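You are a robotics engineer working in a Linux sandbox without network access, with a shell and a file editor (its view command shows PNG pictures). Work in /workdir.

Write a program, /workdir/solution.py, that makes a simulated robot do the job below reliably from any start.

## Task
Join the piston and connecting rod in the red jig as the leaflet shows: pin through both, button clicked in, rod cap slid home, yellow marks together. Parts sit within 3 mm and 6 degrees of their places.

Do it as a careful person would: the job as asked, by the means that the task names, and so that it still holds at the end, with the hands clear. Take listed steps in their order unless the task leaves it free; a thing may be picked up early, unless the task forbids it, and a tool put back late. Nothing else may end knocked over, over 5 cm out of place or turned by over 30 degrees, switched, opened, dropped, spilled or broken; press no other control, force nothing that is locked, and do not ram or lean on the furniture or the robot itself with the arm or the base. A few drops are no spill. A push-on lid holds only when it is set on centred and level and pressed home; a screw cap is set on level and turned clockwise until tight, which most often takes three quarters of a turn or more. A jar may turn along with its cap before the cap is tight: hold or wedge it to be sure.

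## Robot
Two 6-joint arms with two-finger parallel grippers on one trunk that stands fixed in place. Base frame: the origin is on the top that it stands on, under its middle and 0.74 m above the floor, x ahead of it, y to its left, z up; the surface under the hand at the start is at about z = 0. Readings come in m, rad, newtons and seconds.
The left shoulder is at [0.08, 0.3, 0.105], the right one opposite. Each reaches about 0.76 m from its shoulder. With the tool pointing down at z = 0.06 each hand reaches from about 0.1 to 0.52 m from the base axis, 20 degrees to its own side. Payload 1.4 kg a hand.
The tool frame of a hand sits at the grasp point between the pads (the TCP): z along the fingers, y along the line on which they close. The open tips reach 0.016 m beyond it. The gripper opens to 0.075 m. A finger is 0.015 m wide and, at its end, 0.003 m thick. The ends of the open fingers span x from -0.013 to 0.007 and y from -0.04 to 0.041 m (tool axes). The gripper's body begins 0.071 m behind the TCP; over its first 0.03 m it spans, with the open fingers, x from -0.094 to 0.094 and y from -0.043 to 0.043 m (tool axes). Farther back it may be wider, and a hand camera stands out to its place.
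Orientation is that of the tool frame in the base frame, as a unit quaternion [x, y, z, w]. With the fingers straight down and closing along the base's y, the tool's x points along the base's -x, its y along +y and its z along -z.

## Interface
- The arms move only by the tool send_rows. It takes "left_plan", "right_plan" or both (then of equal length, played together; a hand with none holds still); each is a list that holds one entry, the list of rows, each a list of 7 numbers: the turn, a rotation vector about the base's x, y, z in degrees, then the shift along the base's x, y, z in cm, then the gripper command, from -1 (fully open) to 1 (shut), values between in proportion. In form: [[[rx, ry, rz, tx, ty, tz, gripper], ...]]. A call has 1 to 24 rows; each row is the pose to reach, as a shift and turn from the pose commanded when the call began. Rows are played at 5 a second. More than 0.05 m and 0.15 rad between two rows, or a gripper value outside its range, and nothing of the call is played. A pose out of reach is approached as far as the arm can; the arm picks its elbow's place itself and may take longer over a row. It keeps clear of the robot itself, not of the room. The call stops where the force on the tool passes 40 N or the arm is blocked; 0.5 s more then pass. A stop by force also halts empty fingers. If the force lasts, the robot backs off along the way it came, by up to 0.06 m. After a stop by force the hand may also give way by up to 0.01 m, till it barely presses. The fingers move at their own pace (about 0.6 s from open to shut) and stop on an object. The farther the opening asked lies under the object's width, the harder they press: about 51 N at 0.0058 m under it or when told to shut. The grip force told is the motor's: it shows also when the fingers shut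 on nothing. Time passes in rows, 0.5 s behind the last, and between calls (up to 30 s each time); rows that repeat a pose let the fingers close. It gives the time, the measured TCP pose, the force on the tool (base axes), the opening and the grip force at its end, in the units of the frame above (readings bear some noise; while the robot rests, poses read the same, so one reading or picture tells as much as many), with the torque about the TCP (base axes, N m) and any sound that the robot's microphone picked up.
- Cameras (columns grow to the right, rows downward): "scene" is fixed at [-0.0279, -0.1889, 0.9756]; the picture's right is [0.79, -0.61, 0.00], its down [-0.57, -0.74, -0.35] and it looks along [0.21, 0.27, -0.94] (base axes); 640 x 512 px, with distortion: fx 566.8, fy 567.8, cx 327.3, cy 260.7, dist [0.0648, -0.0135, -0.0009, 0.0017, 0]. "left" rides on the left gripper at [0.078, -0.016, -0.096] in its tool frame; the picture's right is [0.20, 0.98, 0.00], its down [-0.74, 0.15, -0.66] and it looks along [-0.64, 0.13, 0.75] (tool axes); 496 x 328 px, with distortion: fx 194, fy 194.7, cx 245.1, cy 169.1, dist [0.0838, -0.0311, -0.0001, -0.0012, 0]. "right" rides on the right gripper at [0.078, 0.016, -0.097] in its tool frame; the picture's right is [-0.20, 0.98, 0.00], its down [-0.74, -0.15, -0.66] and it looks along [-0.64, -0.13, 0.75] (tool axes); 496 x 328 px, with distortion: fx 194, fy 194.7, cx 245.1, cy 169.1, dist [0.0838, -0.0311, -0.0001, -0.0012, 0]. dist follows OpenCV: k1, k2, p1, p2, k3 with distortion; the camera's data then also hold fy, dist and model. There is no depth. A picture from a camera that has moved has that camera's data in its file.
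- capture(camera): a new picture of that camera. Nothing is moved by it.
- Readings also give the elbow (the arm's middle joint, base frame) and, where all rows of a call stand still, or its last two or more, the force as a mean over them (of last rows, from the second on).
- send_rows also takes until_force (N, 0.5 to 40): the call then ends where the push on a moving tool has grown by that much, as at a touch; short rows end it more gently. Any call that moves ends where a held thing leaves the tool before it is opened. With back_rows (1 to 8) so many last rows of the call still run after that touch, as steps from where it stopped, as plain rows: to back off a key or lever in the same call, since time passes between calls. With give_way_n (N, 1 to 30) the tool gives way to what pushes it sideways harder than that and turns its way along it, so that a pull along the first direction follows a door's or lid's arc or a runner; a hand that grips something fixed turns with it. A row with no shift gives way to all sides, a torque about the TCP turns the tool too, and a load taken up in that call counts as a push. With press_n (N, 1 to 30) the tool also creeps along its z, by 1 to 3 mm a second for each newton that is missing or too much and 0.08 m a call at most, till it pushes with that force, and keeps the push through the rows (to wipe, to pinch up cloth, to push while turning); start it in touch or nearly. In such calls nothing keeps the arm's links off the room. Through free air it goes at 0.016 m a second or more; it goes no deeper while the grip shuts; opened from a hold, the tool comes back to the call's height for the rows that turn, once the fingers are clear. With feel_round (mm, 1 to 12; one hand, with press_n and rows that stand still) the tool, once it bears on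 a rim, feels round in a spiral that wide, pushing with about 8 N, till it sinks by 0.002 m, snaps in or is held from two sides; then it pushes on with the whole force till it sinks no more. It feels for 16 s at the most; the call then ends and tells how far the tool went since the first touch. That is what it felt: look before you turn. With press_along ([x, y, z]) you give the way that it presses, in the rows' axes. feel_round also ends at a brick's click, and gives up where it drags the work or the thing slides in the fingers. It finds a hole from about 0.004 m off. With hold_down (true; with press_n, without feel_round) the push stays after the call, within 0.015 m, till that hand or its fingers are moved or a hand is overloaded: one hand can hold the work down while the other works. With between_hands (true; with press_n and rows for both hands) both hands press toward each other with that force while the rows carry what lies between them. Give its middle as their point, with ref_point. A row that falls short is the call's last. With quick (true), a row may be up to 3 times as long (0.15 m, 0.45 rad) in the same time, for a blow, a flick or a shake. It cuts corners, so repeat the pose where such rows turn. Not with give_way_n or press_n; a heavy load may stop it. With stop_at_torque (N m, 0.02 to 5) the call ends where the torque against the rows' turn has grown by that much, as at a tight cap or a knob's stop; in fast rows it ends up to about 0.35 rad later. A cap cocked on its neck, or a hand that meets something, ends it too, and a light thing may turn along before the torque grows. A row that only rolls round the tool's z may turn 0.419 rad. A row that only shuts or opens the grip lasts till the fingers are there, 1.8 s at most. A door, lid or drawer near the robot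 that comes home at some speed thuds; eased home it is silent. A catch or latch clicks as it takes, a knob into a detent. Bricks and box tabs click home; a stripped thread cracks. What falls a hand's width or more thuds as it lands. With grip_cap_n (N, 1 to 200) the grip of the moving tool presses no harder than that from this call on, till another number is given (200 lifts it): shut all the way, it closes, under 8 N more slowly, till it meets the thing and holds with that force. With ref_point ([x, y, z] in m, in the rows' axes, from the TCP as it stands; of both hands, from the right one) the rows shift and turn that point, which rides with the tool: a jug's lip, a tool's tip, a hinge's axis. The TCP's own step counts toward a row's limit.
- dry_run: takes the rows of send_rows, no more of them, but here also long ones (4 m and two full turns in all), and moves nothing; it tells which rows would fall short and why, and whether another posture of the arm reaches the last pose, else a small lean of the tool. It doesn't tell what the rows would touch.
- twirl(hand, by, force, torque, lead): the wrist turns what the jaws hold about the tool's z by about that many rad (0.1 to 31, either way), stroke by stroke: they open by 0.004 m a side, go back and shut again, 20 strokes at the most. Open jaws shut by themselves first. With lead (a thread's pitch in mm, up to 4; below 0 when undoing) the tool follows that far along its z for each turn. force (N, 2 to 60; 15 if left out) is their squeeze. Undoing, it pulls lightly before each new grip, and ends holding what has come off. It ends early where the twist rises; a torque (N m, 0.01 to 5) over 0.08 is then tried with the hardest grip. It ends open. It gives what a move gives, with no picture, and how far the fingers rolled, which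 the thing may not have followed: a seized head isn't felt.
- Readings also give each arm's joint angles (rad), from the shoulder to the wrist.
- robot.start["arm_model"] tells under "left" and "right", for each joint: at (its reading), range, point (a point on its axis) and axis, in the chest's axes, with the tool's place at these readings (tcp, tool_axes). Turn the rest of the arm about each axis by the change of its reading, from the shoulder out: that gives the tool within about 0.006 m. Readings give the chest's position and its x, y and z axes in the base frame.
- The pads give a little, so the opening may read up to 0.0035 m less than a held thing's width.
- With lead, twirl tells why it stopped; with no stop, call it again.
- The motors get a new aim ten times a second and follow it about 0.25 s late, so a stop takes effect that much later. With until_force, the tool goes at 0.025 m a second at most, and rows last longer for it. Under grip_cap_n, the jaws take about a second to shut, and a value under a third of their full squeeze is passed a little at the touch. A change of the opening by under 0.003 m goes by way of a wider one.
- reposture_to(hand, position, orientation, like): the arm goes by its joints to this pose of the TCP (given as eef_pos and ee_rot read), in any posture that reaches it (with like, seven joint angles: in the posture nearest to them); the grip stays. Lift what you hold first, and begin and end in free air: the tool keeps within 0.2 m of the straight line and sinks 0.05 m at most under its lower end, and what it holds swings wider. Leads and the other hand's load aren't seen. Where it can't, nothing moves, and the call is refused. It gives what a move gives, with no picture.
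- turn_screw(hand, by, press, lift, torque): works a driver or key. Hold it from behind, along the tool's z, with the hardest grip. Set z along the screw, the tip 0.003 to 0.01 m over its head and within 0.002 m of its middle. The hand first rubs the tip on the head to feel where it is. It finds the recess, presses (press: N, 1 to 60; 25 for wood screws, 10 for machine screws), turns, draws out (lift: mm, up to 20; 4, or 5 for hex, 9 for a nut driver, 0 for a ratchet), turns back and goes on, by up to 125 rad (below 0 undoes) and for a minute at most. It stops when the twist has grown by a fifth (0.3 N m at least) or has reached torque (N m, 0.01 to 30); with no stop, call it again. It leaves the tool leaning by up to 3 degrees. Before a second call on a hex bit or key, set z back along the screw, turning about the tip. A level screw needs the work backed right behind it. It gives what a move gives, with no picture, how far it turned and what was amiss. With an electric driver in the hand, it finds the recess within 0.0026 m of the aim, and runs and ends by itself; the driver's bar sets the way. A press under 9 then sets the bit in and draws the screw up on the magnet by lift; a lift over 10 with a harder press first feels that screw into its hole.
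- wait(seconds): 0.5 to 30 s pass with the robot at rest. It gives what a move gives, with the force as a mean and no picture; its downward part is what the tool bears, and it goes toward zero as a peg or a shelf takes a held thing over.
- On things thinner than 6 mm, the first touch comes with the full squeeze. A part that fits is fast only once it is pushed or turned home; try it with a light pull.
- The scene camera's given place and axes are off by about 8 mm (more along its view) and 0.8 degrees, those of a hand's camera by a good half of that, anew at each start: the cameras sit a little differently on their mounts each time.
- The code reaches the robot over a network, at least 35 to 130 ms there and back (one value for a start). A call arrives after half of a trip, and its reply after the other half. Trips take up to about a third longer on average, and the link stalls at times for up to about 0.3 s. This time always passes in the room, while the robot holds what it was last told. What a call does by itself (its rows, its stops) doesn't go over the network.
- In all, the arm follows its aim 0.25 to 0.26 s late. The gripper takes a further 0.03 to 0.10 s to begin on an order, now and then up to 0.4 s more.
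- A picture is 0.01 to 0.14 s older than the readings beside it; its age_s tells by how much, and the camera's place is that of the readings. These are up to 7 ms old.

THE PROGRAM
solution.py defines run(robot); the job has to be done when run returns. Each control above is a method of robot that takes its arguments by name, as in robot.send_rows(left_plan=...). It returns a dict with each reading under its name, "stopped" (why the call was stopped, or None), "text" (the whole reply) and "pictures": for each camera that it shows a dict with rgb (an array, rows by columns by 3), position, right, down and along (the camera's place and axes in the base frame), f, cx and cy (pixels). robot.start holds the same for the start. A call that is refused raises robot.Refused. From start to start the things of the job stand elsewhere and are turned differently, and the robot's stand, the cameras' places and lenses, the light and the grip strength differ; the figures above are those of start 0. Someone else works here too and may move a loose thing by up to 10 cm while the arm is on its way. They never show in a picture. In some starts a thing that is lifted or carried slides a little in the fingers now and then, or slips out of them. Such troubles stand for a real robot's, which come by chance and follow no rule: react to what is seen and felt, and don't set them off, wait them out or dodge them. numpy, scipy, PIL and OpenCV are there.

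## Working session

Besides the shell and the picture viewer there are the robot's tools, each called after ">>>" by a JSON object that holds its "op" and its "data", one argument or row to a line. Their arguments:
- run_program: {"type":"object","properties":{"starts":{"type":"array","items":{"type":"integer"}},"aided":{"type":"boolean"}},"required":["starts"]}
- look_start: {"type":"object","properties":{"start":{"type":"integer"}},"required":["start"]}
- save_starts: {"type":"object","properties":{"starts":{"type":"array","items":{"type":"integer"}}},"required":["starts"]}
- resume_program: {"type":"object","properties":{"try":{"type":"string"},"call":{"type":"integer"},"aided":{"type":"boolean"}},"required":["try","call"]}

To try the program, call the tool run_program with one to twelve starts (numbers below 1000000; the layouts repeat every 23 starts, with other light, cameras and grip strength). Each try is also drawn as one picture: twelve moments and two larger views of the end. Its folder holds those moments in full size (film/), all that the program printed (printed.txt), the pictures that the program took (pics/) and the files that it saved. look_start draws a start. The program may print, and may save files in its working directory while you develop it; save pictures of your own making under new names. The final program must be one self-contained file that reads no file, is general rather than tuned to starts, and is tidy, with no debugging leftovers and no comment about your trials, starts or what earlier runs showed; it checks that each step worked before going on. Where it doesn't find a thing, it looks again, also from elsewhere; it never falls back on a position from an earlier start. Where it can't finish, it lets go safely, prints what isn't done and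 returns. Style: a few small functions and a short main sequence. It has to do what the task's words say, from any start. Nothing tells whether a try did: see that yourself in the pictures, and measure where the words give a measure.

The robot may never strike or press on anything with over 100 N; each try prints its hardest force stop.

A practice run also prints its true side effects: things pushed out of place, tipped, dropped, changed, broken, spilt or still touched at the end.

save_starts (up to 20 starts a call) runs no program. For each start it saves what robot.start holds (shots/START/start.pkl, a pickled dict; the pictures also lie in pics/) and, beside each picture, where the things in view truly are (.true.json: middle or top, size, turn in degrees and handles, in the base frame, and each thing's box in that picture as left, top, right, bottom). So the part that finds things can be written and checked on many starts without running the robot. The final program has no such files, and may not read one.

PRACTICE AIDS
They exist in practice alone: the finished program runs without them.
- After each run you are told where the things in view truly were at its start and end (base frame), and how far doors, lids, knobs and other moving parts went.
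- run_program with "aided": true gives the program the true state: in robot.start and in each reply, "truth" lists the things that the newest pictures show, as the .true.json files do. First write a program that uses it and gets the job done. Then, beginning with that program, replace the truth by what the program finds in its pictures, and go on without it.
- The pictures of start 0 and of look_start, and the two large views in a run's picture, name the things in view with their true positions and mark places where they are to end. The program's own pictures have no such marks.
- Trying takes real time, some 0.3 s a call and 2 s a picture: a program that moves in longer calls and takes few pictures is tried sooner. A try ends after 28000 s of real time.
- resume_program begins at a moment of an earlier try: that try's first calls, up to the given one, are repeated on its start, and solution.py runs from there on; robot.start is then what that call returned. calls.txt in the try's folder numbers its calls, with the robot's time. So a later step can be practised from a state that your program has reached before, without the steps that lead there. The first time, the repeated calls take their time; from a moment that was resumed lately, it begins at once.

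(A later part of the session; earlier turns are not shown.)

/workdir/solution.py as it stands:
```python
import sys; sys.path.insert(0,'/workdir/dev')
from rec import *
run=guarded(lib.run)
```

```bash
cd /workdir; ls dev; wc -l dev/p*.py; cat dev/build.sh
```

```text
__pycache__
arm0.py
bench.pkl
build.sh
cal.py
crop.py
ds.py
ed.py
jig.pkl
jigs
kin.py
lib.py
m3.py
m4.py
m_fin.py
m_jig.py
m_parts.py
m_parts2.py
mont.py
p1_geo.py
p2_models.py
p3_vision.py
p4_kin.py
p5_belief.py
p6_arm.py
p7_cell.py
p8_find.py
p9_plan.py
p9y_hand.py
p9z_job.py
pis.pkl
plot.py
r
rec.py
replay.py
seg.sh
sheet.py
show.py
sum.sh
t1.py
t10.py
t11.py
t12.py
t13.py
t14.py
t15.py
t16.py
t17.py
t18.py
t19.py
t2.py
t20.py
t21.py
t22.py
t23.py
t24.py
t25.py
t26.py
t27.py
t28.py
t29.py
t3.py
t30.py
t31.py
t32.py
t33.py
t34.py
t35.py
t36.py
t37.py
t38.py
t4.py
t5.py
t6.py
t7.py
t8.py
t9.py
views.pkl
  239 dev/p1_geo.py
  162 dev/p2_models.py
  274 dev/p3_vision.py
   89 dev/p4_kin.py
   49 dev/p5_belief.py
  183 dev/p6_arm.py
  245 dev/p7_cell.py
  160 dev/p8_find.py
  174 dev/p9_plan.py
  193 dev/p9y_hand.py
  243 dev/p9z_job.py
   23 dev/plot.py
 2034 total
#!/bin/bash
# build.sh final|dev
if [ "$1" = final ]; then cat /workdir/dev/p[0-9]*.py > /workdir/solution.py
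else printf "import sys; sys.path.insert(0,'/workdir/dev')\nfrom rec import *\nrun=guarded(lib.run)\n" > /workdir/solution.py; fi
```

```bash
cd /workdir/dev; cat p1_geo.py p2_models.py
```

```text
import collections
import contextlib
import functools
import itertools

import cv2
import numpy as np
from scipy.spatial import ConvexHull
from scipy.spatial.transform import Rotation

MM = 0.001
DEG = np.pi / 180
X, Y, Z = np.eye(3)
DICE = np.random.default_rng(0)


# ---------------------------------------------------------------- poses

def unit(v):
    v = np.asarray(v, float)
    return v / (np.linalg.norm(v, axis=-1, keepdims=True) + 1e-12)


def pose(place=(0, 0, 0), turn=(0, 0, 0)):
    """4x4 pose from a place and a rotation vector or matrix."""
    T = np.eye(4)
    turn = np.asarray(turn, float)
    T[:3, :3] = turn if turn.ndim == 2 else cv2.Rodrigues(turn)[0]
    T[:3, 3] = place
    return T


def spin(axis, degrees):
    return pose(turn=unit(axis) * degrees * DEG)


def inv(T):
    return pose(-T[:3, :3].T @ T[:3, 3], T[:3, :3].T)


def carry(T, points):
    return np.asarray(points) @ T[:3, :3].T + T[:3, 3]


def rotvec(R):
    sine = np.array([R[2, 1] - R[1, 2], R[0, 2] - R[2, 0], R[1, 0] - R[0, 1]]) / 2
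    size, cosine = np.linalg.norm(sine), (R[0, 0] + R[1, 1] + R[2, 2] - 1) / 2
    if cosine < -0.99:
        return Rotation.from_matrix(R[:3, :3]).as_rotvec()
    return sine * (np.arctan2(size, cosine) / size if size > 1e-9 else 1)


def gap(A, B):
    """Shift and turn, in the outer axes, that lead from pose A to pose B."""
    return np.r_[B[:3, 3] - A[:3, 3], rotvec(B[:3, :3] @ A[:3, :3].T)]


def moved(T, step):
    """Pose T after a shift and a turn about its own origin, in the outer axes."""
    turn = pose(turn=step[3:])[:3, :3] if len(step) > 3 else np.eye(3)
    return pose(T[:3, 3] + step[:3], turn @ T[:3, :3])


def angle(a, b):
    return np.arccos(np.clip(unit(a) @ unit(b), -1, 1)) / DEG


def turns(axis, angles, place=(0, 0, 0)):
    """Stack of poses that lie at a place and are turned about x, y or z."""
    T = np.zeros(np.shape(angles) + (4, 4)) + pose(place)
    i, j = (axis + 1) % 3, (axis + 2) % 3
    T[..., i, i] = T[..., j, j] = np.cos(angles)
    T[..., j, i] = np.sin(angles)
    T[..., i, j] = -T[..., j, i]
    return T


def spread(shift, turn, axes=np.eye(3)):
    """Covariance of a pose from its doubts along (mm) and about (degrees) some axes."""
    frame = np.kron(np.eye(2), axes[:3, :3])
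    sigma = np.r_[np.ones(3) * shift * MM, np.ones(3) * turn * DEG]
    return frame @ np.diag(sigma ** 2) @ frame.T


def lever(arm):
    """Turns the step of a body at one point into its step at the end of an arm from there."""
    return np.block([[np.eye(3), np.cross(np.eye(3), arm).T], [np.zeros((3, 3)), np.eye(3)]])


def swing(origin, T, shift, turn):
    """Covariance of a pose that rides on something that shifts and turns about an origin."""
    return lever(T[:3, 3] - origin) @ spread(shift, turn) @ lever(T[:3, 3] - origin).T


def raised(T, height):
    return T + np.outer((0, 0, height, 0), (0, 0, 0, 1))


def laid(T, height):
    return pose((*T[:2, 3], height), np.arctan2(T[1, 0], T[0, 0]) * Z)


# ---------------------------------------------------------------- shapes

RED, BLUE, BRASS, DARK, STEEL, METAL, PALE, PLAIN = range(8)


class Shape:
    """Union of convex solids (corners, paint) and painted marks (outline, normals, paint), given in mm.

    The coat is a paint and the share of the faces that shows it at least.
    """

    def __init__(self, solids, marks=(), step=2.0, creases=True, coat=None):
        hulls = [ConvexHull(np.asarray(points, float) * MM) for points, _ in solids]
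        planes = [np.unique(hull.equations.round(6), axis=0) for hull in hulls]
        self.planes = np.vstack(planes)
        self.first = np.cumsum([0] + [len(p) for p in planes[:-1]])
        self.points = np.vstack([hull.points for hull in hulls])
        self.middle = (self.points.min(axis=0) + self.points.max(axis=0)) / 2
        self.radius = np.linalg.norm(self.points - self.middle, axis=1).max()
        rows = [self.solid_edges(hull, paint, step * MM) for hull, (_, paint) in zip(hulls, solids)]
        rows += [self.mark_edges(line, normal, paint, step * MM) for line, normal, paint in marks]
        rows = np.vstack(rows)
        self.at, self.along, self.out, self.face_a, self.face_b = np.split(rows[:, :15], 5, axis=1)
        self.sharp, self.painted = (rows[:, 15] > 0) & creases, rows[:, 15] > 1
        self.paint = rows[:, 16].astype(int)
        self.skin, self.skin_normal = self.surface(hulls)
        self.coat = coat

    def surface(self, hulls, count=400):
        """Points strewn over the outside, and their normals."""
        corners = np.vstack([hull.points[hull.simplices] for hull in hulls])
        normals = np.vstack([hull.equations[:, :3] for hull in hulls])
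        areas = np.linalg.norm(np.cross(corners[:, 1] - corners[:, 0], corners[:, 2] - corners[:, 0]), axis=1)
        dice = np.random.default_rng(0)
        chosen = dice.choice(len(areas), count, p=areas / areas.sum())
        points = np.einsum("ij,ijk->ik", dice.dirichlet((1, 1, 1), count), corners[chosen])
        outside = self.distance(points + 0.2 * MM * normals[chosen]) > 0
        return points[outside], normals[chosen][outside]

    def distance(self, points):
        """Signed distance from the shape; beside its edges, a little less."""
        if len(points) > 4000:
            return np.concatenate([self.distance(half) for half in np.array_split(points, 2)])
        heights = points @ self.planes[:, :3].T + self.planes[:, 3]
        return np.maximum.reduceat(heights, self.first, axis=1).min(axis=1)

    def solid_edges(self, hull, paint, step):
        rows = []
        for i, j in np.ndindex(hull.neighbors.shape):
            k = hull.neighbors[i, j]
            a, b = hull.equations[[i, k], :3]
            if k > i and a @ b < 0.9999:
                p, q = hull.points[np.delete(hull.simplices[i], j)]
                count = max(1, round(np.linalg.norm(q - p) / step))
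                rest = [*unit(q - p), *unit(a + b), *a, *b, a @ b < 0.85, paint]
                rows += [[*(p + (q - p) * (n + 0.5) / count), *rest] for n in range(count)]
        rows = np.array(rows)
        at, a, b = rows[:, :3], rows[:, 9:12], rows[:, 12:15]
        solid = [self.distance(at + 0.2 * MM * way) < 0 for way in (a + b, a - b, b - a)]
        crease = solid[0] & (solid[1] != solid[2])
        return rows[crease | ~(solid[0] | solid[1] | solid[2])]

    @staticmethod
    def mark_edges(line, normal, paint, step):
        """The paint lies to the left of the line, seen from outside."""
        line = np.asarray(line, float) * MM
        normal = np.broadcast_to(normal, line.shape)
        rows = []
        for p, q, a, b in zip(line, line[1:], normal, normal[1:]):
            count = max(1, round(np.linalg.norm(q - p) / step))
            face = unit(a + b)
            rest = [*unit(q - p), *unit(np.cross(q - p, face)), *face, *face, 2, paint]
            rows += [[*(p + (q - p) * (n + 0.5) / count), *rest] for n in range(count)]
        return np.array(rows)

    def hides(self, eye, points, growth=-0.25 * MM):
        """Which of the points lie behind the shape, seen from the eye."""
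        if len(points) > 4000:
            return np.concatenate([self.hides(eye, half, growth) for half in np.array_split(points, 2)])
        hidden = np.linalg.norm(np.cross(unit(points - eye), self.middle - eye), axis=1) < self.radius + 2 * MM
        normals = self.planes[:, :3].astype(np.float32)
        height = (normals @ eye + self.planes[:, 3] - growth).astype(np.float32)
        slope = (points[hidden] - eye).astype(np.float32) @ normals.T
        slope[slope == 0] = 1e-12
        reach = -height / slope
        enter = np.maximum.reduceat(np.where(slope < 0, reach, 0), self.first, axis=1)
        leave = np.minimum.reduceat(np.where(slope > 0, reach, 1), self.first, axis=1)
        hidden[hidden] = (enter < np.minimum(leave, 1)).any(axis=1)
        return hidden


def distance(bodies, points, most):
    """Signed distance of some points from the nearest of some shapes with their poses, up to a limit."""
    least = np.zeros(points.shape[:-1]) + most
    for shape, T in bodies:
        near = np.linalg.norm(points - carry(T, shape.middle), axis=-1) < shape.radius + least
        least[near] = np.minimum(least[near], shape.distance(carry(inv(T), points[near])))
    return least


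def box(xs, ys, zs):
    return np.array(list(itertools.product(xs, ys, zs)), float)


def arc(radius, start=0, end=360, count=24, middle=(0, 0)):
    turn = np.linspace(start, end, count + 1) * DEG
    return np.c_[np.cos(turn), np.sin(turn)] * radius + middle


def level(outline, z):
    return np.c_[outline, np.full(len(outline), z)]


def prism(outline, *heights):
    return np.vstack([level(outline, z) for z in heights])


def lathe(*profile, count=24, middle=(0, 0)):
    return np.vstack([level(arc(radius, count=count, middle=middle)[1:], z) for radius, z in profile])


def ring(inner, outer, start, end, heights, count, middle=(0, 0)):
    a, b = arc(inner, start, end, count, middle), arc(outer, start, end, count, middle)
    return [prism(np.vstack([a[i:i + 2], b[i:i + 2]]), *heights) for i in range(count)]


def rectangle(xs, ys):
    return np.array([(xs[i], ys[j]) for i, j in ((0, 0), (1, 0), (1, 1), (0, 1), (0, 0))], float)


def mirrored(points, axis=1):
    return [points, points * np.where(np.arange(3) == axis, -1, 1)]


def on_x(points):
    """Lays a body that was built along z along x."""
    return np.asarray(points)[..., [2, 0, 1]]


# ---------------------------------------------------------------- the things, in mm

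def painted(paint, *solids):
    return [(solid, paint) for solid in solids]


def yellow_mark(xs):
    return level(rectangle(xs, (-36.5, -26.1)), 10), Z, BRASS


def jig_shape():
    """x runs from the block's face at the cradle to the far end of the rails."""
    plate = np.vstack([prism(arc(6, a, a + 90, 3, middle), 0, 5.9) for a, middle in
                       ((0, (222.6, 51.7)), (90, (-79.8, 51.7)), (180, (-79.8, -51.7)), (270, (222.6, -51.7)))])
    return Shape(painted(PLAIN, plate)
                 + painted(STEEL, *mirrored(box((88.4, 208), (40.3, 45.7), (40.3, 46.9))))
                 + painted(RED, box((0, 208), (-45.5, 45.5), (5.9, 40.3)), box((-65.4, -4.3), (-31.6, 31.6), (5.9, 12)),
                           box((-65.7, -58.3), (-19.8, 19.8), (12, 37.6)),
                           *mirrored(box((-40.6, -10.9), (17.3, 25.8), (12, 26.1)))), step=3)


def cradle_shape():
    return Shape(painted(PLAIN, box((-48.5, 48.5), (-41.5, 41.5), (0, 6)))
                 + painted(BLUE, box((-30.5, 30), (-35, 35), (6, 12)), box((-30.5, -22.5), (-21, 21), (12, 40)),
                           *mirrored(box((-8, 21), (22, 32), (12, 20)))), step=4)


def sockets_shape():
    return Shape([(box((-60, 60), (-24, 24), (0, 6)), PLAIN), (box((-43, 43), (-16.5, 16.5), (6, 20.2)), BLUE)],
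                 [(level(arc(10, count=12, middle=(x, 0)), 20.2), Z, PLAIN) for x in (-25, 25)], step=4)


def leaflet_shape():
    """x runs along its foot, y away from the reader."""
    return Shape(painted(PALE, np.vstack([box((-210, 210), (0, 3), [0]), box((-210, 210), (135, 138), [265])])), step=12)


def piston_shape():
    """The origin is in the middle of the bore; x points out of the skirt, z out of the open end of the bore."""
    def band(x, start, end, count):
        line = arc(38.4, start, end, count)
        return on_x(level(line, x)), on_x(level(line / 38.4, 0))

    solids = painted(STEEL, on_x(lathe((38.4, -28.7), (38.4, -16.9), count=36)),
                     *(on_x(wall) for a in (0, 180) for wall in ring(34.9, 38.4, a - 41, a + 41, (-16.9, 20.9), 5)),
                     *mirrored(box((-16.9, 14.9), (-15.8, 15.8), (10.45, 28)), 2),
                     *mirrored(box((-16.9, 14.4), (-29, 29), (21.5, 25.4)), 2))
    solids += painted(BRASS, lathe((11.5, -28), (11.5, -37), count=12))
    marks = [(level(arc(10.25), 28), Z, PLAIN), (*band(-27.5, 360, 0, 36), DARK), (*band(-18.5, 0, 360, 36), DARK)]
    for a in (0, 180):
        sides = band(-9.8, a - 30.4, a + 30.4, 6), band(16.9, a + 30.4, a - 30.4, 6), band(-9.8, a - 30.4, a, 0)
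        marks.append((*(np.vstack(rows) for rows in zip(*sides)), DARK))
    return Shape(solids, marks, coat=(METAL, 0.6))


def rod_shape():
    """The origin is in the eye; x points to the studs, z out of the marked side."""
    return Shape(painted(PLAIN, lathe((14.15, -10), (14.15, 10)),
                         prism([(12, -7.45), (12, 7.45), (99.2, 11.4), (99.2, -11.4)], -7, 7),
                         prism([(99.2, -11.4), (99.2, 11.4), (116.1, 25.1), (116.1, -25.1)], -7, 7),
                         *ring(21, 26.2, 90, 270, (-10, 10), 8, (139.1, 0)),
                         *mirrored(box((117.9, 139.1), (20.8, 37.6), (-10, 10))),
                         *mirrored(on_x(lathe((3.5, 139.1), (3.5, 171), count=12, middle=(30.8, 0))))),
                 [(level(arc(9.9), 10), Z, PLAIN), yellow_mark((127.1, 137.4))], coat=(METAL, 0.6))


def cap_shape():
    """The origin is in the split face; x points to the arch, z out of the marked side."""
    holes = [(on_x(level(arc(4.4, count=12, middle=(y, 0)), x)), way * X, PLAIN)
             for y in (-31, 31) for x, way in ((0, -1), (20.5, 1))]
    return Shape(painted(PLAIN, *ring(21.05, 27, -90, 90, (-9.9, 9.9), 10), *ring(27, 30.8, -54, 54, (-7, 7), 6),
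                         *mirrored(box((0, 20.5), (21.1, 38), (-9.9, 9.9)))),
                 holes + [yellow_mark((2, 12.5))], step=1.5, coat=(METAL, 0.6))


def pin_shape():
    return Shape(painted(STEEL, lathe((8.15, -24), (9.4, -22.75), (9.4, 22.75), (8.15, 24))),
                 [(level(arc(5.1, count=60)[::way], 24 * way), way * Z, DARK) for way in (1, -1)], step=1.5, coat=(STEEL, 0.5))


def button_shape():
    """The stem points down."""
    return Shape(painted(BRASS, lathe((11.5, -2.5), (11.5, 6.5), (6, 7.3)), lathe((8.25, -7.5), (9.5, -6.25), (9.5, -2.5))),
                 step=1.2, coat=(BRASS, 0.7))


# In the tool frame: the middle of the pads, and a finger's sections as z, least x, most x and thickness.
PAD = np.array([1.5, 0, 11]) * MM
FINGER = np.array([(16, -3.6, 6.5, 2.6), (9.7, -10, 7.1, 3.8), (-11, -24.8, 8.3, 6.2), (-45, -42, 11.3, 17)])


def finger_section(z):
    return [np.interp(-z, -FINGER[:, 0], FINGER[:, k]) for k in (1, 2, 3)]


@functools.cache
def fingers_shape(width, with_roots):
    sections = [box((low, high), (width / 2, width / 2 + thick), [z]) for z, low, high, thick in FINGER]
    solids = [solid for pair in zip(sections, sections[1:]) for solid in mirrored(np.vstack(pair))]
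    root = np.vstack([sections[2], box((-70, 14), (width / 2, width / 2 + 30), (-50, -70))])
    return Shape(painted(DARK, *solids, *mirrored(root) * with_roots), creases=False)


def fixtures_shape():
    """The mast with its head and the plates under the arms, in the base frame."""
    return Shape(painted(PLAIN, lathe((52, 0), (52, 50), (44, 100), count=12, middle=(-8, 0)),
                         np.vstack([lathe((48, 90), count=8, middle=(-8, 0)), lathe((60, 190), count=8, middle=(-50, 0)),
                                    lathe((46, 640), count=8, middle=(-250, 0))]),
                         box((-330, -170), (-70, 70), (600, 760)), *mirrored(box((22, 98), (198, 402), (0, 8)))), step=200)


def backdrop_shape():
    """The wall and the cartons along it, from the jig's row."""
    return Shape(painted(PLAIN, box((-1500, 1500), (395, 600), (0, 900)), box((-1500, 1500), (300, 400), (0, 90))), step=2000)


def resting(shape, attitudes, yaws=(0,)):
    """Poses on the bench for some attitudes, each with some turns about the vertical."""
    return np.array([pose((0, 0, -carry(T, shape.points)[:, 2].min())) @ spin(Z, yaw) @ T for T in attitudes for yaw in yaws])


def around(step):
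    return range(0, 360, step)


class Kind:
    """A shape, a blob of paint to spot it by (place and size, mm) and the ways in which it rests on the bench.

    A way lists attitudes, turns about the vertical and an allowance for the faint edges that it shows.
    """

    def __init__(self, shape, paint, heart, size, ways, sure=0.45, blur=0.3):
        self.shape, self.paint, self.size, self.sure, self.blur = shape, paint, size * MM, sure, blur
        self.ways = [resting(shape, attitudes, yaws) for attitudes, yaws, _ in ways]
        self.allowances, self.heart = [1 + way[2] for way in ways], np.array(heart) * MM

    def spot(self, T):
        """Where the blob appears for a resting pose."""
        return np.r_[carry(T, self.heart)[:2], 0.88 * carry(T, self.shape.points)[:, 2].max()]


FLAT = np.eye(4)
KINDS = {
    "jig": Kind(jig_shape(), RED, (95, 0, 40), 90, [([FLAT], range(-170, -9, 4), 0)], 0.4),
    "cradle": Kind(cradle_shape(), BLUE, (0, 0, 0), 60, [], 0.25, 1.5),
    "sockets": Kind(sockets_shape(), BLUE, (0, 0, 0), 40, [], 0.25, 1.0),
    "leaflet": Kind(leaflet_shape(), PALE, (0, 0, 0), 0, [], 0.4, 3.0),
    "piston": Kind(piston_shape(), METAL, (-5, 0, 8), 60,
                   [([spin(X, -25), FLAT, spin(X, 25), spin(Y, 11)], around(20), 0),
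                    ([spin(X, roll) for roll in (-105, -65, 65, 105, 140, 180, 220)], around(24), 0),
                    ([spin(Y, 90)], around(30), 0), ([spin(Y, -90)], around(20), 0)], 0.37),
    "rod": Kind(rod_shape(), BRASS, (132, -31, 10), 10, [([FLAT], around(5), 0)], 0.43),
    "pin": Kind(pin_shape(), METAL, (0, 0, 0), 19, [([FLAT], [0], 0), ([spin(Y, 90)], range(0, 180, 15), 0)]),
    "button": Kind(button_shape(), BRASS, (0, 0, 2), 20,
                   [([FLAT], [0], 0), ([spin(Y, 180)], [0], 0.36), ([spin(Y, 90)], around(30), 0.2),
                    ([spin(Y, 62)], around(30), 0.05)]),
    "cap": Kind(cap_shape(), BRASS, (7, -31, 10), 10, [([FLAT], around(10), 0)]),
}
PARTS = ("piston", "rod", "pin", "button", "cap")
FIXTURES, BACKDROP = fixtures_shape(), backdrop_shape()
```

```bash
cd /workdir/dev; cat p3_vision.py p4_kin.py p5_belief.py
```

```text
# ---------------------------------------------------------------- pictures

def ramp(value, low, high):
    return np.clip((value - low) / (high - low), 0, 1)


def sample(image, pixels):
    """Bilinear reading of an image at an (n, m, 2) array of pixels."""
    return cv2.remap(image, pixels.astype(np.float32), None, cv2.INTER_LINEAR, borderMode=cv2.BORDER_REPLICATE)


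class View:
    """An undistorted picture, the pose of its camera and what is known to stand in its way."""

    def __init__(self, picture):
        self.focal = np.array([picture["f"], picture.get("fy", picture["f"])])
        self.centre = np.array([picture["cx"], picture["cy"]])
        self.size = np.array(picture["rgb"].shape[1::-1])
        K = np.array([[self.focal[0], 0, self.centre[0]], [0, self.focal[1], self.centre[1]], [0, 0, 1]])
        dist = np.asarray(picture.get("dist", np.zeros(5)), float)
        source = cv2.initUndistortRectifyMap(K, dist, None, K, tuple(self.size), cv2.CV_32FC2)[0]
        self.rgb = cv2.remap(picture["rgb"].astype(np.float32), source, None, cv2.INTER_CUBIC).clip(0, 255)
        self.open = ((source > 1) & (source < self.size - 2)).all(axis=2).astype(np.uint8)
        axes = np.array([picture["right"], picture["down"], picture["along"]]).T
        self.T = pose(picture["position"], Rotation.from_matrix(axes).as_matrix())
        self.screens = []

    def project(self, points):
        local = carry(inv(self.T), points)
        return local[..., :2] / np.maximum(local[..., 2:], 0.005) * self.focal + self.centre

    def rays(self, pixels):
        flat = (np.asarray(pixels) - self.centre) / self.focal
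        return unit(np.concatenate([flat, np.ones_like(flat[..., :1])], axis=-1) @ self.T[:3, :3].T)

    def ground(self, pixels, height):
        rays = self.rays(pixels)
        return self.T[:3, 3] + rays * (height - self.T[2, 3]) / np.minimum(rays[..., 2:], -0.01)

    def surface(self, pixels, height):
        """Where the rays of some pixels pass at a height over the bench, or over a plate or the jig's top."""
        points = self.ground(pixels, height)
        for shelf in (6 * MM, 40.3 * MM):
            above = self.ground(pixels, height + shelf)
            borne = distance(self.screens, above - (height + MM) * Z, MM) < 0
            points[borne] = above[borne]
        return points

    def scale(self, point):
        """Pixels to the metre at a point."""
        return self.focal[0] / max((point - self.T[:3, 3]) @ self.T[:3, 2], 0.02)

    def cover(self, balls):
        for ball in balls[(balls[:, :3] - self.T[:3, 3]) @ self.T[:3, 2] > 0.05]:
            middle = self.project(ball[:3]).clip(-9999, 9999).astype(int)
            cv2.circle(self.open, middle.tolist(), int((ball[3] + 0.012) * self.scale(ball[:3])), 0, -1)

    def shows(self, points, itself=None):
        """Which points are in the picture and behind nothing that is known."""
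        pixels = self.project(points).round()
        seen = ((pixels >= 0) & (pixels < self.size)).all(axis=1) & ((points - self.T[:3, 3]) @ self.T[:3, 2] > 0.02)
        seen[seen] = self.open[pixels[seen, 1].astype(int), pixels[seen, 0].astype(int)] > 0
        for shape, T in self.screens:
            if shape is not itself and seen.any():
                back = inv(T)
                seen[seen] = ~shape.hides(carry(back, self.T[:3, 3]), carry(back, points[seen]), 0.8 * MM)
        return seen

    def bench_colours(self):
        """Samples of the bare bench in front of the arms."""
        grid = box(np.linspace(0.05, 0.45, 30), np.linspace(-0.5, 0.5, 75), [0])
        grid = np.vstack([grid[self.shows(grid)], grid[:1]])
        colours = sample(self.rgb, self.project(grid)[None])[0] + 1
        tint = np.log(colours[:, :2] / colours[:, 1:])
        return colours[(np.abs(tint - (0.12, 0.25)) < 0.22).all(axis=1) & (colours[:, 1] > 0.6 * np.median(colours[:, 1]))]

    def balance(self, bench):
        """Scales the colours by those of the bench and maps how much each pixel is like each paint."""
        self.colour = (self.rgb / bench).astype(np.float32)
        r, g, b = cv2.split(np.log(cv2.GaussianBlur(self.colour, (0, 0), 0.6) + 0.06))
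        light, warm, yellow = (r + g + b) / 3, r - g, g - b
        red = ramp(warm, 0.3, 0.8) * ramp(yellow, 0.25, 0.05)
        blue = ramp(yellow, -0.4, -0.65) * ramp(warm, -0.15, -0.35)
        brass = ramp(yellow, 0.15, 0.5) * ramp(warm, 0.45, 0.3)
        dark = ramp(light, -0.3, -0.8) * (1 - np.maximum(np.maximum(red, blue), brass))
        steel = ramp(yellow, -0.05, -0.2) * (1 - np.maximum(red, blue))
        pale = ramp(light, -0.15, 0.15) * ramp(yellow, -0.03, -0.13)
        self.paints = np.stack([red, blue, brass, dark, steel, np.maximum(steel, dark), pale, np.zeros_like(red)])
        return self


class Outline:
    """The edge points of a shape at pose T that a view shows."""

    def __init__(self, view, shape, T, most=400):
        eye = carry(inv(T), view.T[:3, 3])
        sight = unit(eye - shape.at)
        a, b = (np.einsum("ij,ij->i", sight, face) for face in (shape.face_a, shape.face_b))
        rim = (a > 0) != (b > 0)
        chosen = np.flatnonzero((rim | shape.sharp & (np.minimum(a, b) > 0.12))
                                & (np.abs(np.einsum("ij,ij->i", sight, shape.along)) < 0.93))
        chosen = chosen[np.linspace(0, len(chosen) - 1, min(len(chosen), int(1.5 * most))).astype(int)]
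        chosen = chosen[~shape.hides(eye, shape.at[chosen])]
        self.whole = len(chosen)
        self.index = chosen = chosen[view.shows(carry(T, shape.at[chosen]), shape)]
        self.local, self.paint = shape.at[chosen], shape.paint[chosen]
        facing = np.where((a > b)[:, None], shape.face_a, shape.face_b)[chosen]
        mirrors_bench = (self.paint == STEEL) & (facing @ T[2, :3] < 0.3)
        self.clear = np.where(mirrors_bench & rim[chosen], 0.35, 1)
        self.bounds = (rim | shape.painted)[chosen] & (self.paint != PLAIN) & ~mirrors_bench
        self.pixels = view.project(carry(T, self.local))
        along, out = (view.project(carry(T, self.local + 0.2 * MM * way[chosen])) - self.pixels
                      for way in (shape.along, shape.out))
        normal = unit(along) @ np.array([[0, 1], [-1, 0]])
        self.normal = normal * np.where(np.einsum("ij,ij->i", normal, out) < 0, -1, 1)[:, None]

    def share(self):
        return len(self.index) / max(self.whole, 1)

    def rate(self, view, pixels, span):
        """How well the outline suits the picture at each of a stack of placings, looking a span to either side."""
        inner, outer = pixels - span * self.normal, pixels + span * self.normal
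        a, b = sample(view.colour, inner), sample(view.colour, outer)
        contrast = np.linalg.norm(a - b, axis=2) / ((a + b).mean(axis=2) / 2 + 0.25)
        merit = 0.5 * contrast ** 2 / (contrast ** 2 + 0.2 ** 2)
        for paint in np.unique(self.paint[self.bounds]):
            rows = self.bounds & (self.paint == paint)
            merit[:, rows] += 0.5 * (sample(view.paints[paint], inner[:, rows]) - sample(view.paints[paint], outer[:, rows]))
        return (merit * sample(view.open, pixels)).sum(axis=1) / (0.7 * len(self.index) + 0.3 * self.whole)

    def match(self, view, reach):
        """Seeks the picture's edge along each normal; gives its offset in pixels and its strength."""
        offsets = np.arange(-reach - 2, reach + 2.1, 0.5)
        spots = self.pixels[:, None] + offsets[:, None] * self.normal[:, None]
        aside = 0.8 * (self.normal @ np.array([[0, 1], [-1, 0]]))[:, None]
        colours = sum(sample(view.colour, spots + k * aside) for k in (-1, 0, 1)) / 3
        slope = np.linalg.norm(colours[:, 4:-2] - colours[:, 2:-4], axis=2)
        before, here, after = slope[:, :-2], slope[:, 1:-1], slope[:, 2:]
        contrast = here / (colours[:, 4:-4].mean(axis=2) + 0.25)
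        strength = contrast ** 2 / (contrast ** 2 + 0.07 ** 2) * ((here >= before) & (here > after))
        for paint in np.unique(self.paint[self.bounds]):
            rows = self.bounds & (self.paint == paint)
            like = sample(view.paints[paint], spots[rows])
            strength[rows] *= 0.5 + 0.5 * np.clip(2 * (like[:, 1:-7] - like[:, 7:-1]), -0.7, 1)
        best = np.argmax(strength * np.exp(-(offsets[4:-4] / reach) ** 2), axis=1)
        before, here, after, strength = (v[np.arange(len(best)), best] for v in (before, here, after, strength))
        finer = 0.25 * (after - before) / np.maximum(2 * here - before - after, 1e-6)
        return offsets[4:-4][best] + finer.clip(-0.25, 0.25), strength

    def slopes(self, view, T):
        """How far each point moves along its normal for each of the six steps of moved(T, step)."""
        points = carry(T, self.local)
        local = carry(inv(view.T), points)
        pull = self.normal * view.focal / local[:, 2:]
        pull = np.c_[pull, -(pull * local[:, :2]).sum(axis=1) / local[:, 2]] @ view.T[:3, :3].T
        return np.c_[pull, np.cross(points - T[:3, 3], pull)]


def filled(view, shape, T):
    """How fully the faces of a shape at pose T show its coat, from 0 to 1."""
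    if not shape.coat:
        return 1.0
    (paint, share), eye = shape.coat, carry(inv(T), view.T[:3, 3])
    sight = unit(eye - shape.skin)
    facing = np.einsum("ij,ij->i", sight, shape.skin_normal)
    mirrors_bench = (paint in (STEEL, METAL)) & ((2 * facing[:, None] * shape.skin_normal - sight) @ T[2, :3] < 0.3)
    points = shape.skin[(facing > 0.25) & ~mirrors_bench]
    points = carry(T, points[~shape.hides(eye, points)])
    points = points[view.shows(points, shape)]
    return min(sample(view.paints[paint], view.project(points)[None]).mean() / share, 1) if len(points) > 5 else 1.0


class Fit:
    """The pose of a shape, fitted to a view's edges from a start; doubt is the covariance of the guess."""

    def __init__(self, view, shape, guess, doubt, start, reaches=(4, 3, 2, 1.5)):
        self.T, firm = start, np.linalg.inv(doubt + 1e-10 * np.eye(6))
        self.score = self.shown = self.merit = self.surprise = 0.0
        for reach in reaches:
            line = Outline(view, shape, self.T)
            if len(line.index) < 12:
                return
            (offset, strength), slopes = line.match(view, reach), line.slopes(view, self.T)
            miss = offset
            for scale in np.array([0.6, 0.4, 0.25, 0.25]) * reach:
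                weights = strength / (1 + (miss / scale) ** 2) ** 2
                self.weight = slopes.T @ (slopes * weights[:, None])
                step = np.linalg.solve(self.weight + firm, slopes.T @ (weights * offset) + firm @ gap(self.T, guess))
                miss = offset - slopes @ step
            self.T = moved(self.T, step)
        self.score = np.average(strength * np.exp(-(miss / 0.8) ** 2), weights=line.clear) * filled(view, shape, self.T)
        self.shown = len(line.index) / line.whole
        step = gap(guess, self.T)
        self.pull, self.surprise = (self.weight + firm) @ step, step @ firm @ step
        self.merit = self.score * (0.5 + 0.5 * self.shown) - 0.002 * self.surprise


def merit_of(fit):
    return fit.merit


def locate(view, shape, guess, doubt, tries=3):
    """The best fit near a guess; the wider the doubt, the more starts are tried."""
    line, starts = Outline(view, shape, guess, 120), [guess]
    if len(line.index) > 11:
        slopes = line.slopes(view, guess)
        wide = np.sqrt(np.einsum("ij,jk,ik", slopes, doubt, slopes) / len(slopes))
        if wide > 1.2:
            span = np.clip(wide / 4, 1.5, 6)
            steps = DICE.multivariate_normal(np.zeros(6), 1.5 * doubt, int(min(5000, 60 * wide ** 2)), check_valid="ignore")
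            points = carry(guess, line.local)
            points = points + steps[:, None, :3] + np.cross(steps[:, None, 3:], points - guess[:3, 3])
            best = np.argsort(-line.rate(view, view.project(points), span))[:tries]
            starts += [moved(guess, step) for step in steps[best]]
    reaches = (4, 3, 2, 1.5) if len(starts) == 1 else (2 * span + 2, span + 2, 3, 2, 1.5)
    return max((Fit(view, shape, guess, doubt, start, reaches) for start in starts), key=merit_of)


def blobs(view, kind, near, radius, count):
    """Pixels within a radius of a place where a blob of the kind's paint and size stands out on the bench."""
    grid = np.stack(np.meshgrid(*(np.arange(0, n, 2) for n in view.size)), axis=-1)
    points = view.surface(grid, kind.spot(kind.ways[0][0])[2])
    far = np.linalg.norm(points - view.T[:3, 3], axis=2)
    inside = (np.linalg.norm(points[..., :2] - near[:2], axis=2) < radius) & (far < 0.003 * view.focal[0] + 0.3)
    if not inside.any():
        return []
    bare = np.ones(inside.shape, np.float32)
    bare[inside] = view.shows(view.ground(grid[inside], 0), kind.shape)
    bare = cv2.resize(cv2.erode(bare, np.ones((3, 3))), tuple(view.size))
    size = max(1.2, 0.3 * kind.size * view.focal[0] / np.median(far[inside]))
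    paint = view.paints[kind.paint] * view.open * (0.35 + 0.65 * bare)
    strength = cv2.GaussianBlur(paint, (0, 0), size) - 0.7 * cv2.GaussianBlur(paint, (0, 0), 2.5 * size)
    peaks = (strength == cv2.dilate(strength, np.ones((5, 5)))) & (strength > 0.03)
    strength = cv2.dilate(strength * peaks, np.ones((2, 2)))[::2, ::2][inside]
    order = np.argsort(-strength)[:np.count_nonzero(strength)]
    return grid[inside][order[view.shows(points[inside][order], kind.shape)][:count]]


def resting_doubt(name, T, shift=6, yaw=8):
    doubt = spread((shift, shift, 0.3), (1, 1, yaw) if name in PARTS else (0.1, 0.1, yaw))
    return doubt + (name == "piston") * spread(0.5, (18, 4, 4), T)


def seeds(view, kind, pixel, rests):
    """Resting poses that put a kind's blob on a pixel, each with its merit, the best first."""
    rated = []
    for rest in rests:
        spot = kind.spot(rest)
        T = moved(rest, view.surface([pixel], spot[2])[0] - spot)
        line = Outline(view, kind.shape, T, 100)
        if len(line.index) > max(11, 0.35 * line.whole):
            shifts = box(*[np.linspace(-1, 1, 9) * (0.35 * kind.size + 2 * MM)] * 2, [0])
            span = np.clip(0.07 * kind.size * view.scale(T[:3, 3]), 1.5, 6)
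            merits = line.rate(view, view.project(carry(T, line.local) + shifts[:, None]), span)
            rated.append((merits.max(), moved(T, shifts[merits.argmax()])))
    return [T for _, T in sorted(rated, key=lambda row: -row[0])]


def search(view, name, pixels, thorough=False):
    """Fits of a thing that rests on the bench with its blob at some pixels, one for each way to rest; the best first."""
    kind, fits = KINDS[name], []
    for pixel, (way, rests) in itertools.product(pixels, enumerate(kind.ways)):
        found = []
        for T in seeds(view, kind, pixel, rests)[:5 if thorough or len(kind.ways) == 1 else 3]:
            doubt = resting_doubt(name, T) + swing(view.T[:3, 3], T, 1.5, 0.4)
            span = np.clip(0.07 * kind.size * view.scale(T[:3, 3]), 1.5, 6)
            found.append(Fit(view, kind.shape, T, doubt, T, (2 * span + 2, span + 2, 3, 2, 1.5)))
            found += [locate(view, kind.shape, T, doubt, 2)] if thorough else []
        for fit in sorted(found, key=merit_of)[-1:]:
            fit.way, fit.merit = way, fit.merit * kind.allowances[way]
            fits.append(fit)
    return sorted(fits, key=merit_of, reverse=True)


# ---------------------------------------------------------------- the arms' build

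JOINTS = [0, 1, 3, 4, 5, 6]
LEAST = np.array([-2.583, -1.536, 0.45, -1.536, 0.035, -2.059])
MOST = np.array([3.019, 2.059, 3.054, 1.536, 3.107, 2.059])
UPPER, FORE, FORE_LIFT, KNUCKLE = 0.264, 0.245, 0.060, 0.0741
TOOL = pose((0.166, 0, -0.044), [(0, 0, 1), (0, 1, 0), (-1, 0, 0)])


def links(side, q):
    """Poses of the six links and the tool for joint angles q; side is 1 for the left arm, -1 for the right."""
    q = np.moveaxis(q, -1, 0)
    steps = (turns(2, -side * q[0], (0.06, 0.3 * side, 0.105)), turns(1, q[1], (0.02, 0, 0)),
             turns(1, q[2] - np.pi / 2, (0, 0, UPPER)), turns(1, q[3], (FORE, 0, FORE_LIFT)),
             turns(2, side * (q[4] - np.pi / 2), (KNUCKLE, 0, 0)), turns(0, -side * q[5]), TOOL)
    return list(itertools.accumulate(steps, np.matmul))


def jacobian(side, q):
    frames = links(side, q)
    axes = np.array([sign * T[:3, k] for T, k, sign in zip(frames, (2, 1, 1, 1, 2, 0), (-side, 1, 1, 1, side, -side))])
    return np.vstack([np.cross(axes, [frames[6][:3, 3] - T[:3, 3] for T in frames[:6]]).T, axes.T])


def joints_for(side, tools):
    """Joint angles for a stack of tool poses; NaN where the arm is too short."""
    wrist = tools @ inv(TOOL)
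    x, y, z = np.moveaxis(wrist[..., :3, 3] - (0.06, 0.3 * side, 0.105), -1, 0)
    bearing = np.arctan2(y, x)
    R = turns(2, -bearing) @ wrist
    pitch = np.pi / 2 - np.arctan2(R[..., 0, 0], -R[..., 2, 0])
    out, up = np.hypot(x, y) - 0.02 - KNUCKLE * np.cos(pitch), z + KNUCKLE * np.sin(pitch)
    far, fore = np.hypot(out, up), np.hypot(FORE, FORE_LIFT)
    with np.errstate(invalid="ignore"):
        shoulder = np.arctan2(out, up) - np.arccos((UPPER ** 2 + far ** 2 - fore ** 2) / (2 * UPPER * far))
        elbow = np.arccos((far ** 2 - UPPER ** 2 - fore ** 2) / (2 * UPPER * fore)) + np.arctan2(FORE_LIFT, FORE)
    return np.stack([-side * bearing, shoulder, elbow, pitch - shoulder - elbow + np.pi / 2,
                     np.pi / 2 + side * np.arcsin(R[..., 1, 0].clip(-1, 1)),
                     side * np.arctan2(R[..., 1, 2], R[..., 1, 1])], axis=-1)


def beads(start, end, count):
    """A row of balls, each x, y, z and radius, from mm."""
    return np.linspace(start, end, count) * MM


LINK_BALLS = [beads((0, 0, -70, 45), (10, 0, 0, 48), 3),
              np.vstack([beads((0, 0, 40, 42), (0, 0, 190, 36), 5), beads((0, 0, 225, 48), (0, 0, 264, 50), 2)]),
              np.vstack([beads((25, 0, 30, 48), (60, 0, 60, 42), 2), beads((100, 0, 60, 32), (215, 0, 60, 32), 4)]),
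              np.vstack([beads((0, 0, 0, 42), (40, 0, 45, 36), 2), beads((74, 0, 50, 38), (74, 0, 15, 38), 2)]),
              beads((0, 0, 0, 40), (60, 0, 0, 36), 3)]


def finger_balls():
    rows = [beads((-48, 9, -44, 9), (-64, 10, -52, 9), 2), beads((-80, 12, -61, 11), (0, 15, -58, 14), 5)]
    for z in (15.7, 10, 4, -3, -11, -21, -33, -45):
        low, high, thick = finger_section(z)
        r = thick / 2
        rows.append(beads((low + r, r, min(z, 16 - r), r), (high - r, r, min(z, 16 - r), r), 3 + (z < 12)))
    return np.vstack(rows)


FINGER_BALLS = finger_balls()


def hand_balls(side, width):
    """The fingers, the gripper's body and the camera on its stalk, in the tool frame."""
    finger = FINGER_BALLS + (0, width / 2, 0, 0)
    body = [beads((-78, y, -86, 19), (-8, y, -86, 19), 4) for y in (-28, 0, 28)]
    camera = beads((-5, -3 * side, -118, 12), (60, -13 * side, -110, 12), 4), beads(*[(85, -17 * side, -104, 21)] * 2, 1)
    return np.vstack([finger, finger * (1, -1, 1, 1), *body, *camera])


def part_balls(name):
    points = KINDS[name].shape.at
    return np.pad(points[::len(points) // 50], ((0, 0), (0, 1)), constant_values=2 * MM)


def place_balls(T, balls):
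    """Balls that ride on a stack of poses."""
    centres = balls[:, :3] @ np.swapaxes(T[..., :3, :3], -1, -2) + T[..., None, :3, 3]
    return np.concatenate([centres, np.broadcast_to(balls[:, 3:], centres.shape[:-1] + (1,))], axis=-1)


def arm_balls(side, q, in_hand):
    frames = links(side, q)
    return np.concatenate([*map(place_balls, frames, LINK_BALLS), place_balls(frames[6], in_hand)], axis=-2)


# ---------------------------------------------------------------- belief

def nudged(value, step):
    return moved(value, step) if value.ndim == 2 else value + step


class Belief:
    """Kalman filter over named poses and vectors. A function of the means gives any pose that depends on them."""

    def __init__(self):
        self.mean, self.slots, self.cov = {}, {}, np.zeros((0, 0))

    def put(self, name, value, doubt, slopes=0):
        """Sets a value; slopes tell how it depends on what was believed before."""
        known = len(self.cov)
        slot = self.slots.setdefault(name, np.arange(known, known + len(doubt)))
        change = np.eye(max(known, slot[-1] + 1), known)
        change[slot] = slopes
        self.mean[name], self.cov = value, change @ self.cov @ change.T
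        self.cov[np.ix_(slot, slot)] += doubt

    def linearise(self, function):
        T, slopes = function(self.mean), np.zeros((6, len(self.cov)))
        for name, value in self.mean.items():
            def change(step):
                return gap(T, function({**self.mean, name: nudged(value, step * 1e-5)})) / 1e-5

            slot = self.slots[name]
            if np.abs(change(np.sqrt(np.arange(2, len(slot) + 2)))).max() > 1e-7:
                slopes[:, slot] = np.array([change(step) for step in np.eye(len(slot))]).T
        return T, slopes

    def derive(self, name, function, doubt):
        T, slopes = self.linearise(function)
        self.put(name, T, doubt, slopes)

    def loosen(self, name, doubt):
        self.cov[np.ix_(self.slots[name], self.slots[name])] += doubt

    def update(self, slopes, weight, pull, blur):
        """Takes in a measurement in information form, made no sharper than the covariance blur."""
        soften = np.linalg.inv(np.eye(6) + weight @ blur)
        weight, pull, cross = soften @ weight, soften @ pull, self.cov @ slopes.T
        gain = cross @ np.linalg.inv(np.eye(6) + weight @ slopes @ cross)
        step, self.cov = gain @ pull, self.cov - gain @ weight @ cross.T
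        self.cov = (self.cov + self.cov.T) / 2
        self.mean = {name: nudged(value, step[self.slots[name]]) for name, value in self.mean.items()}
```

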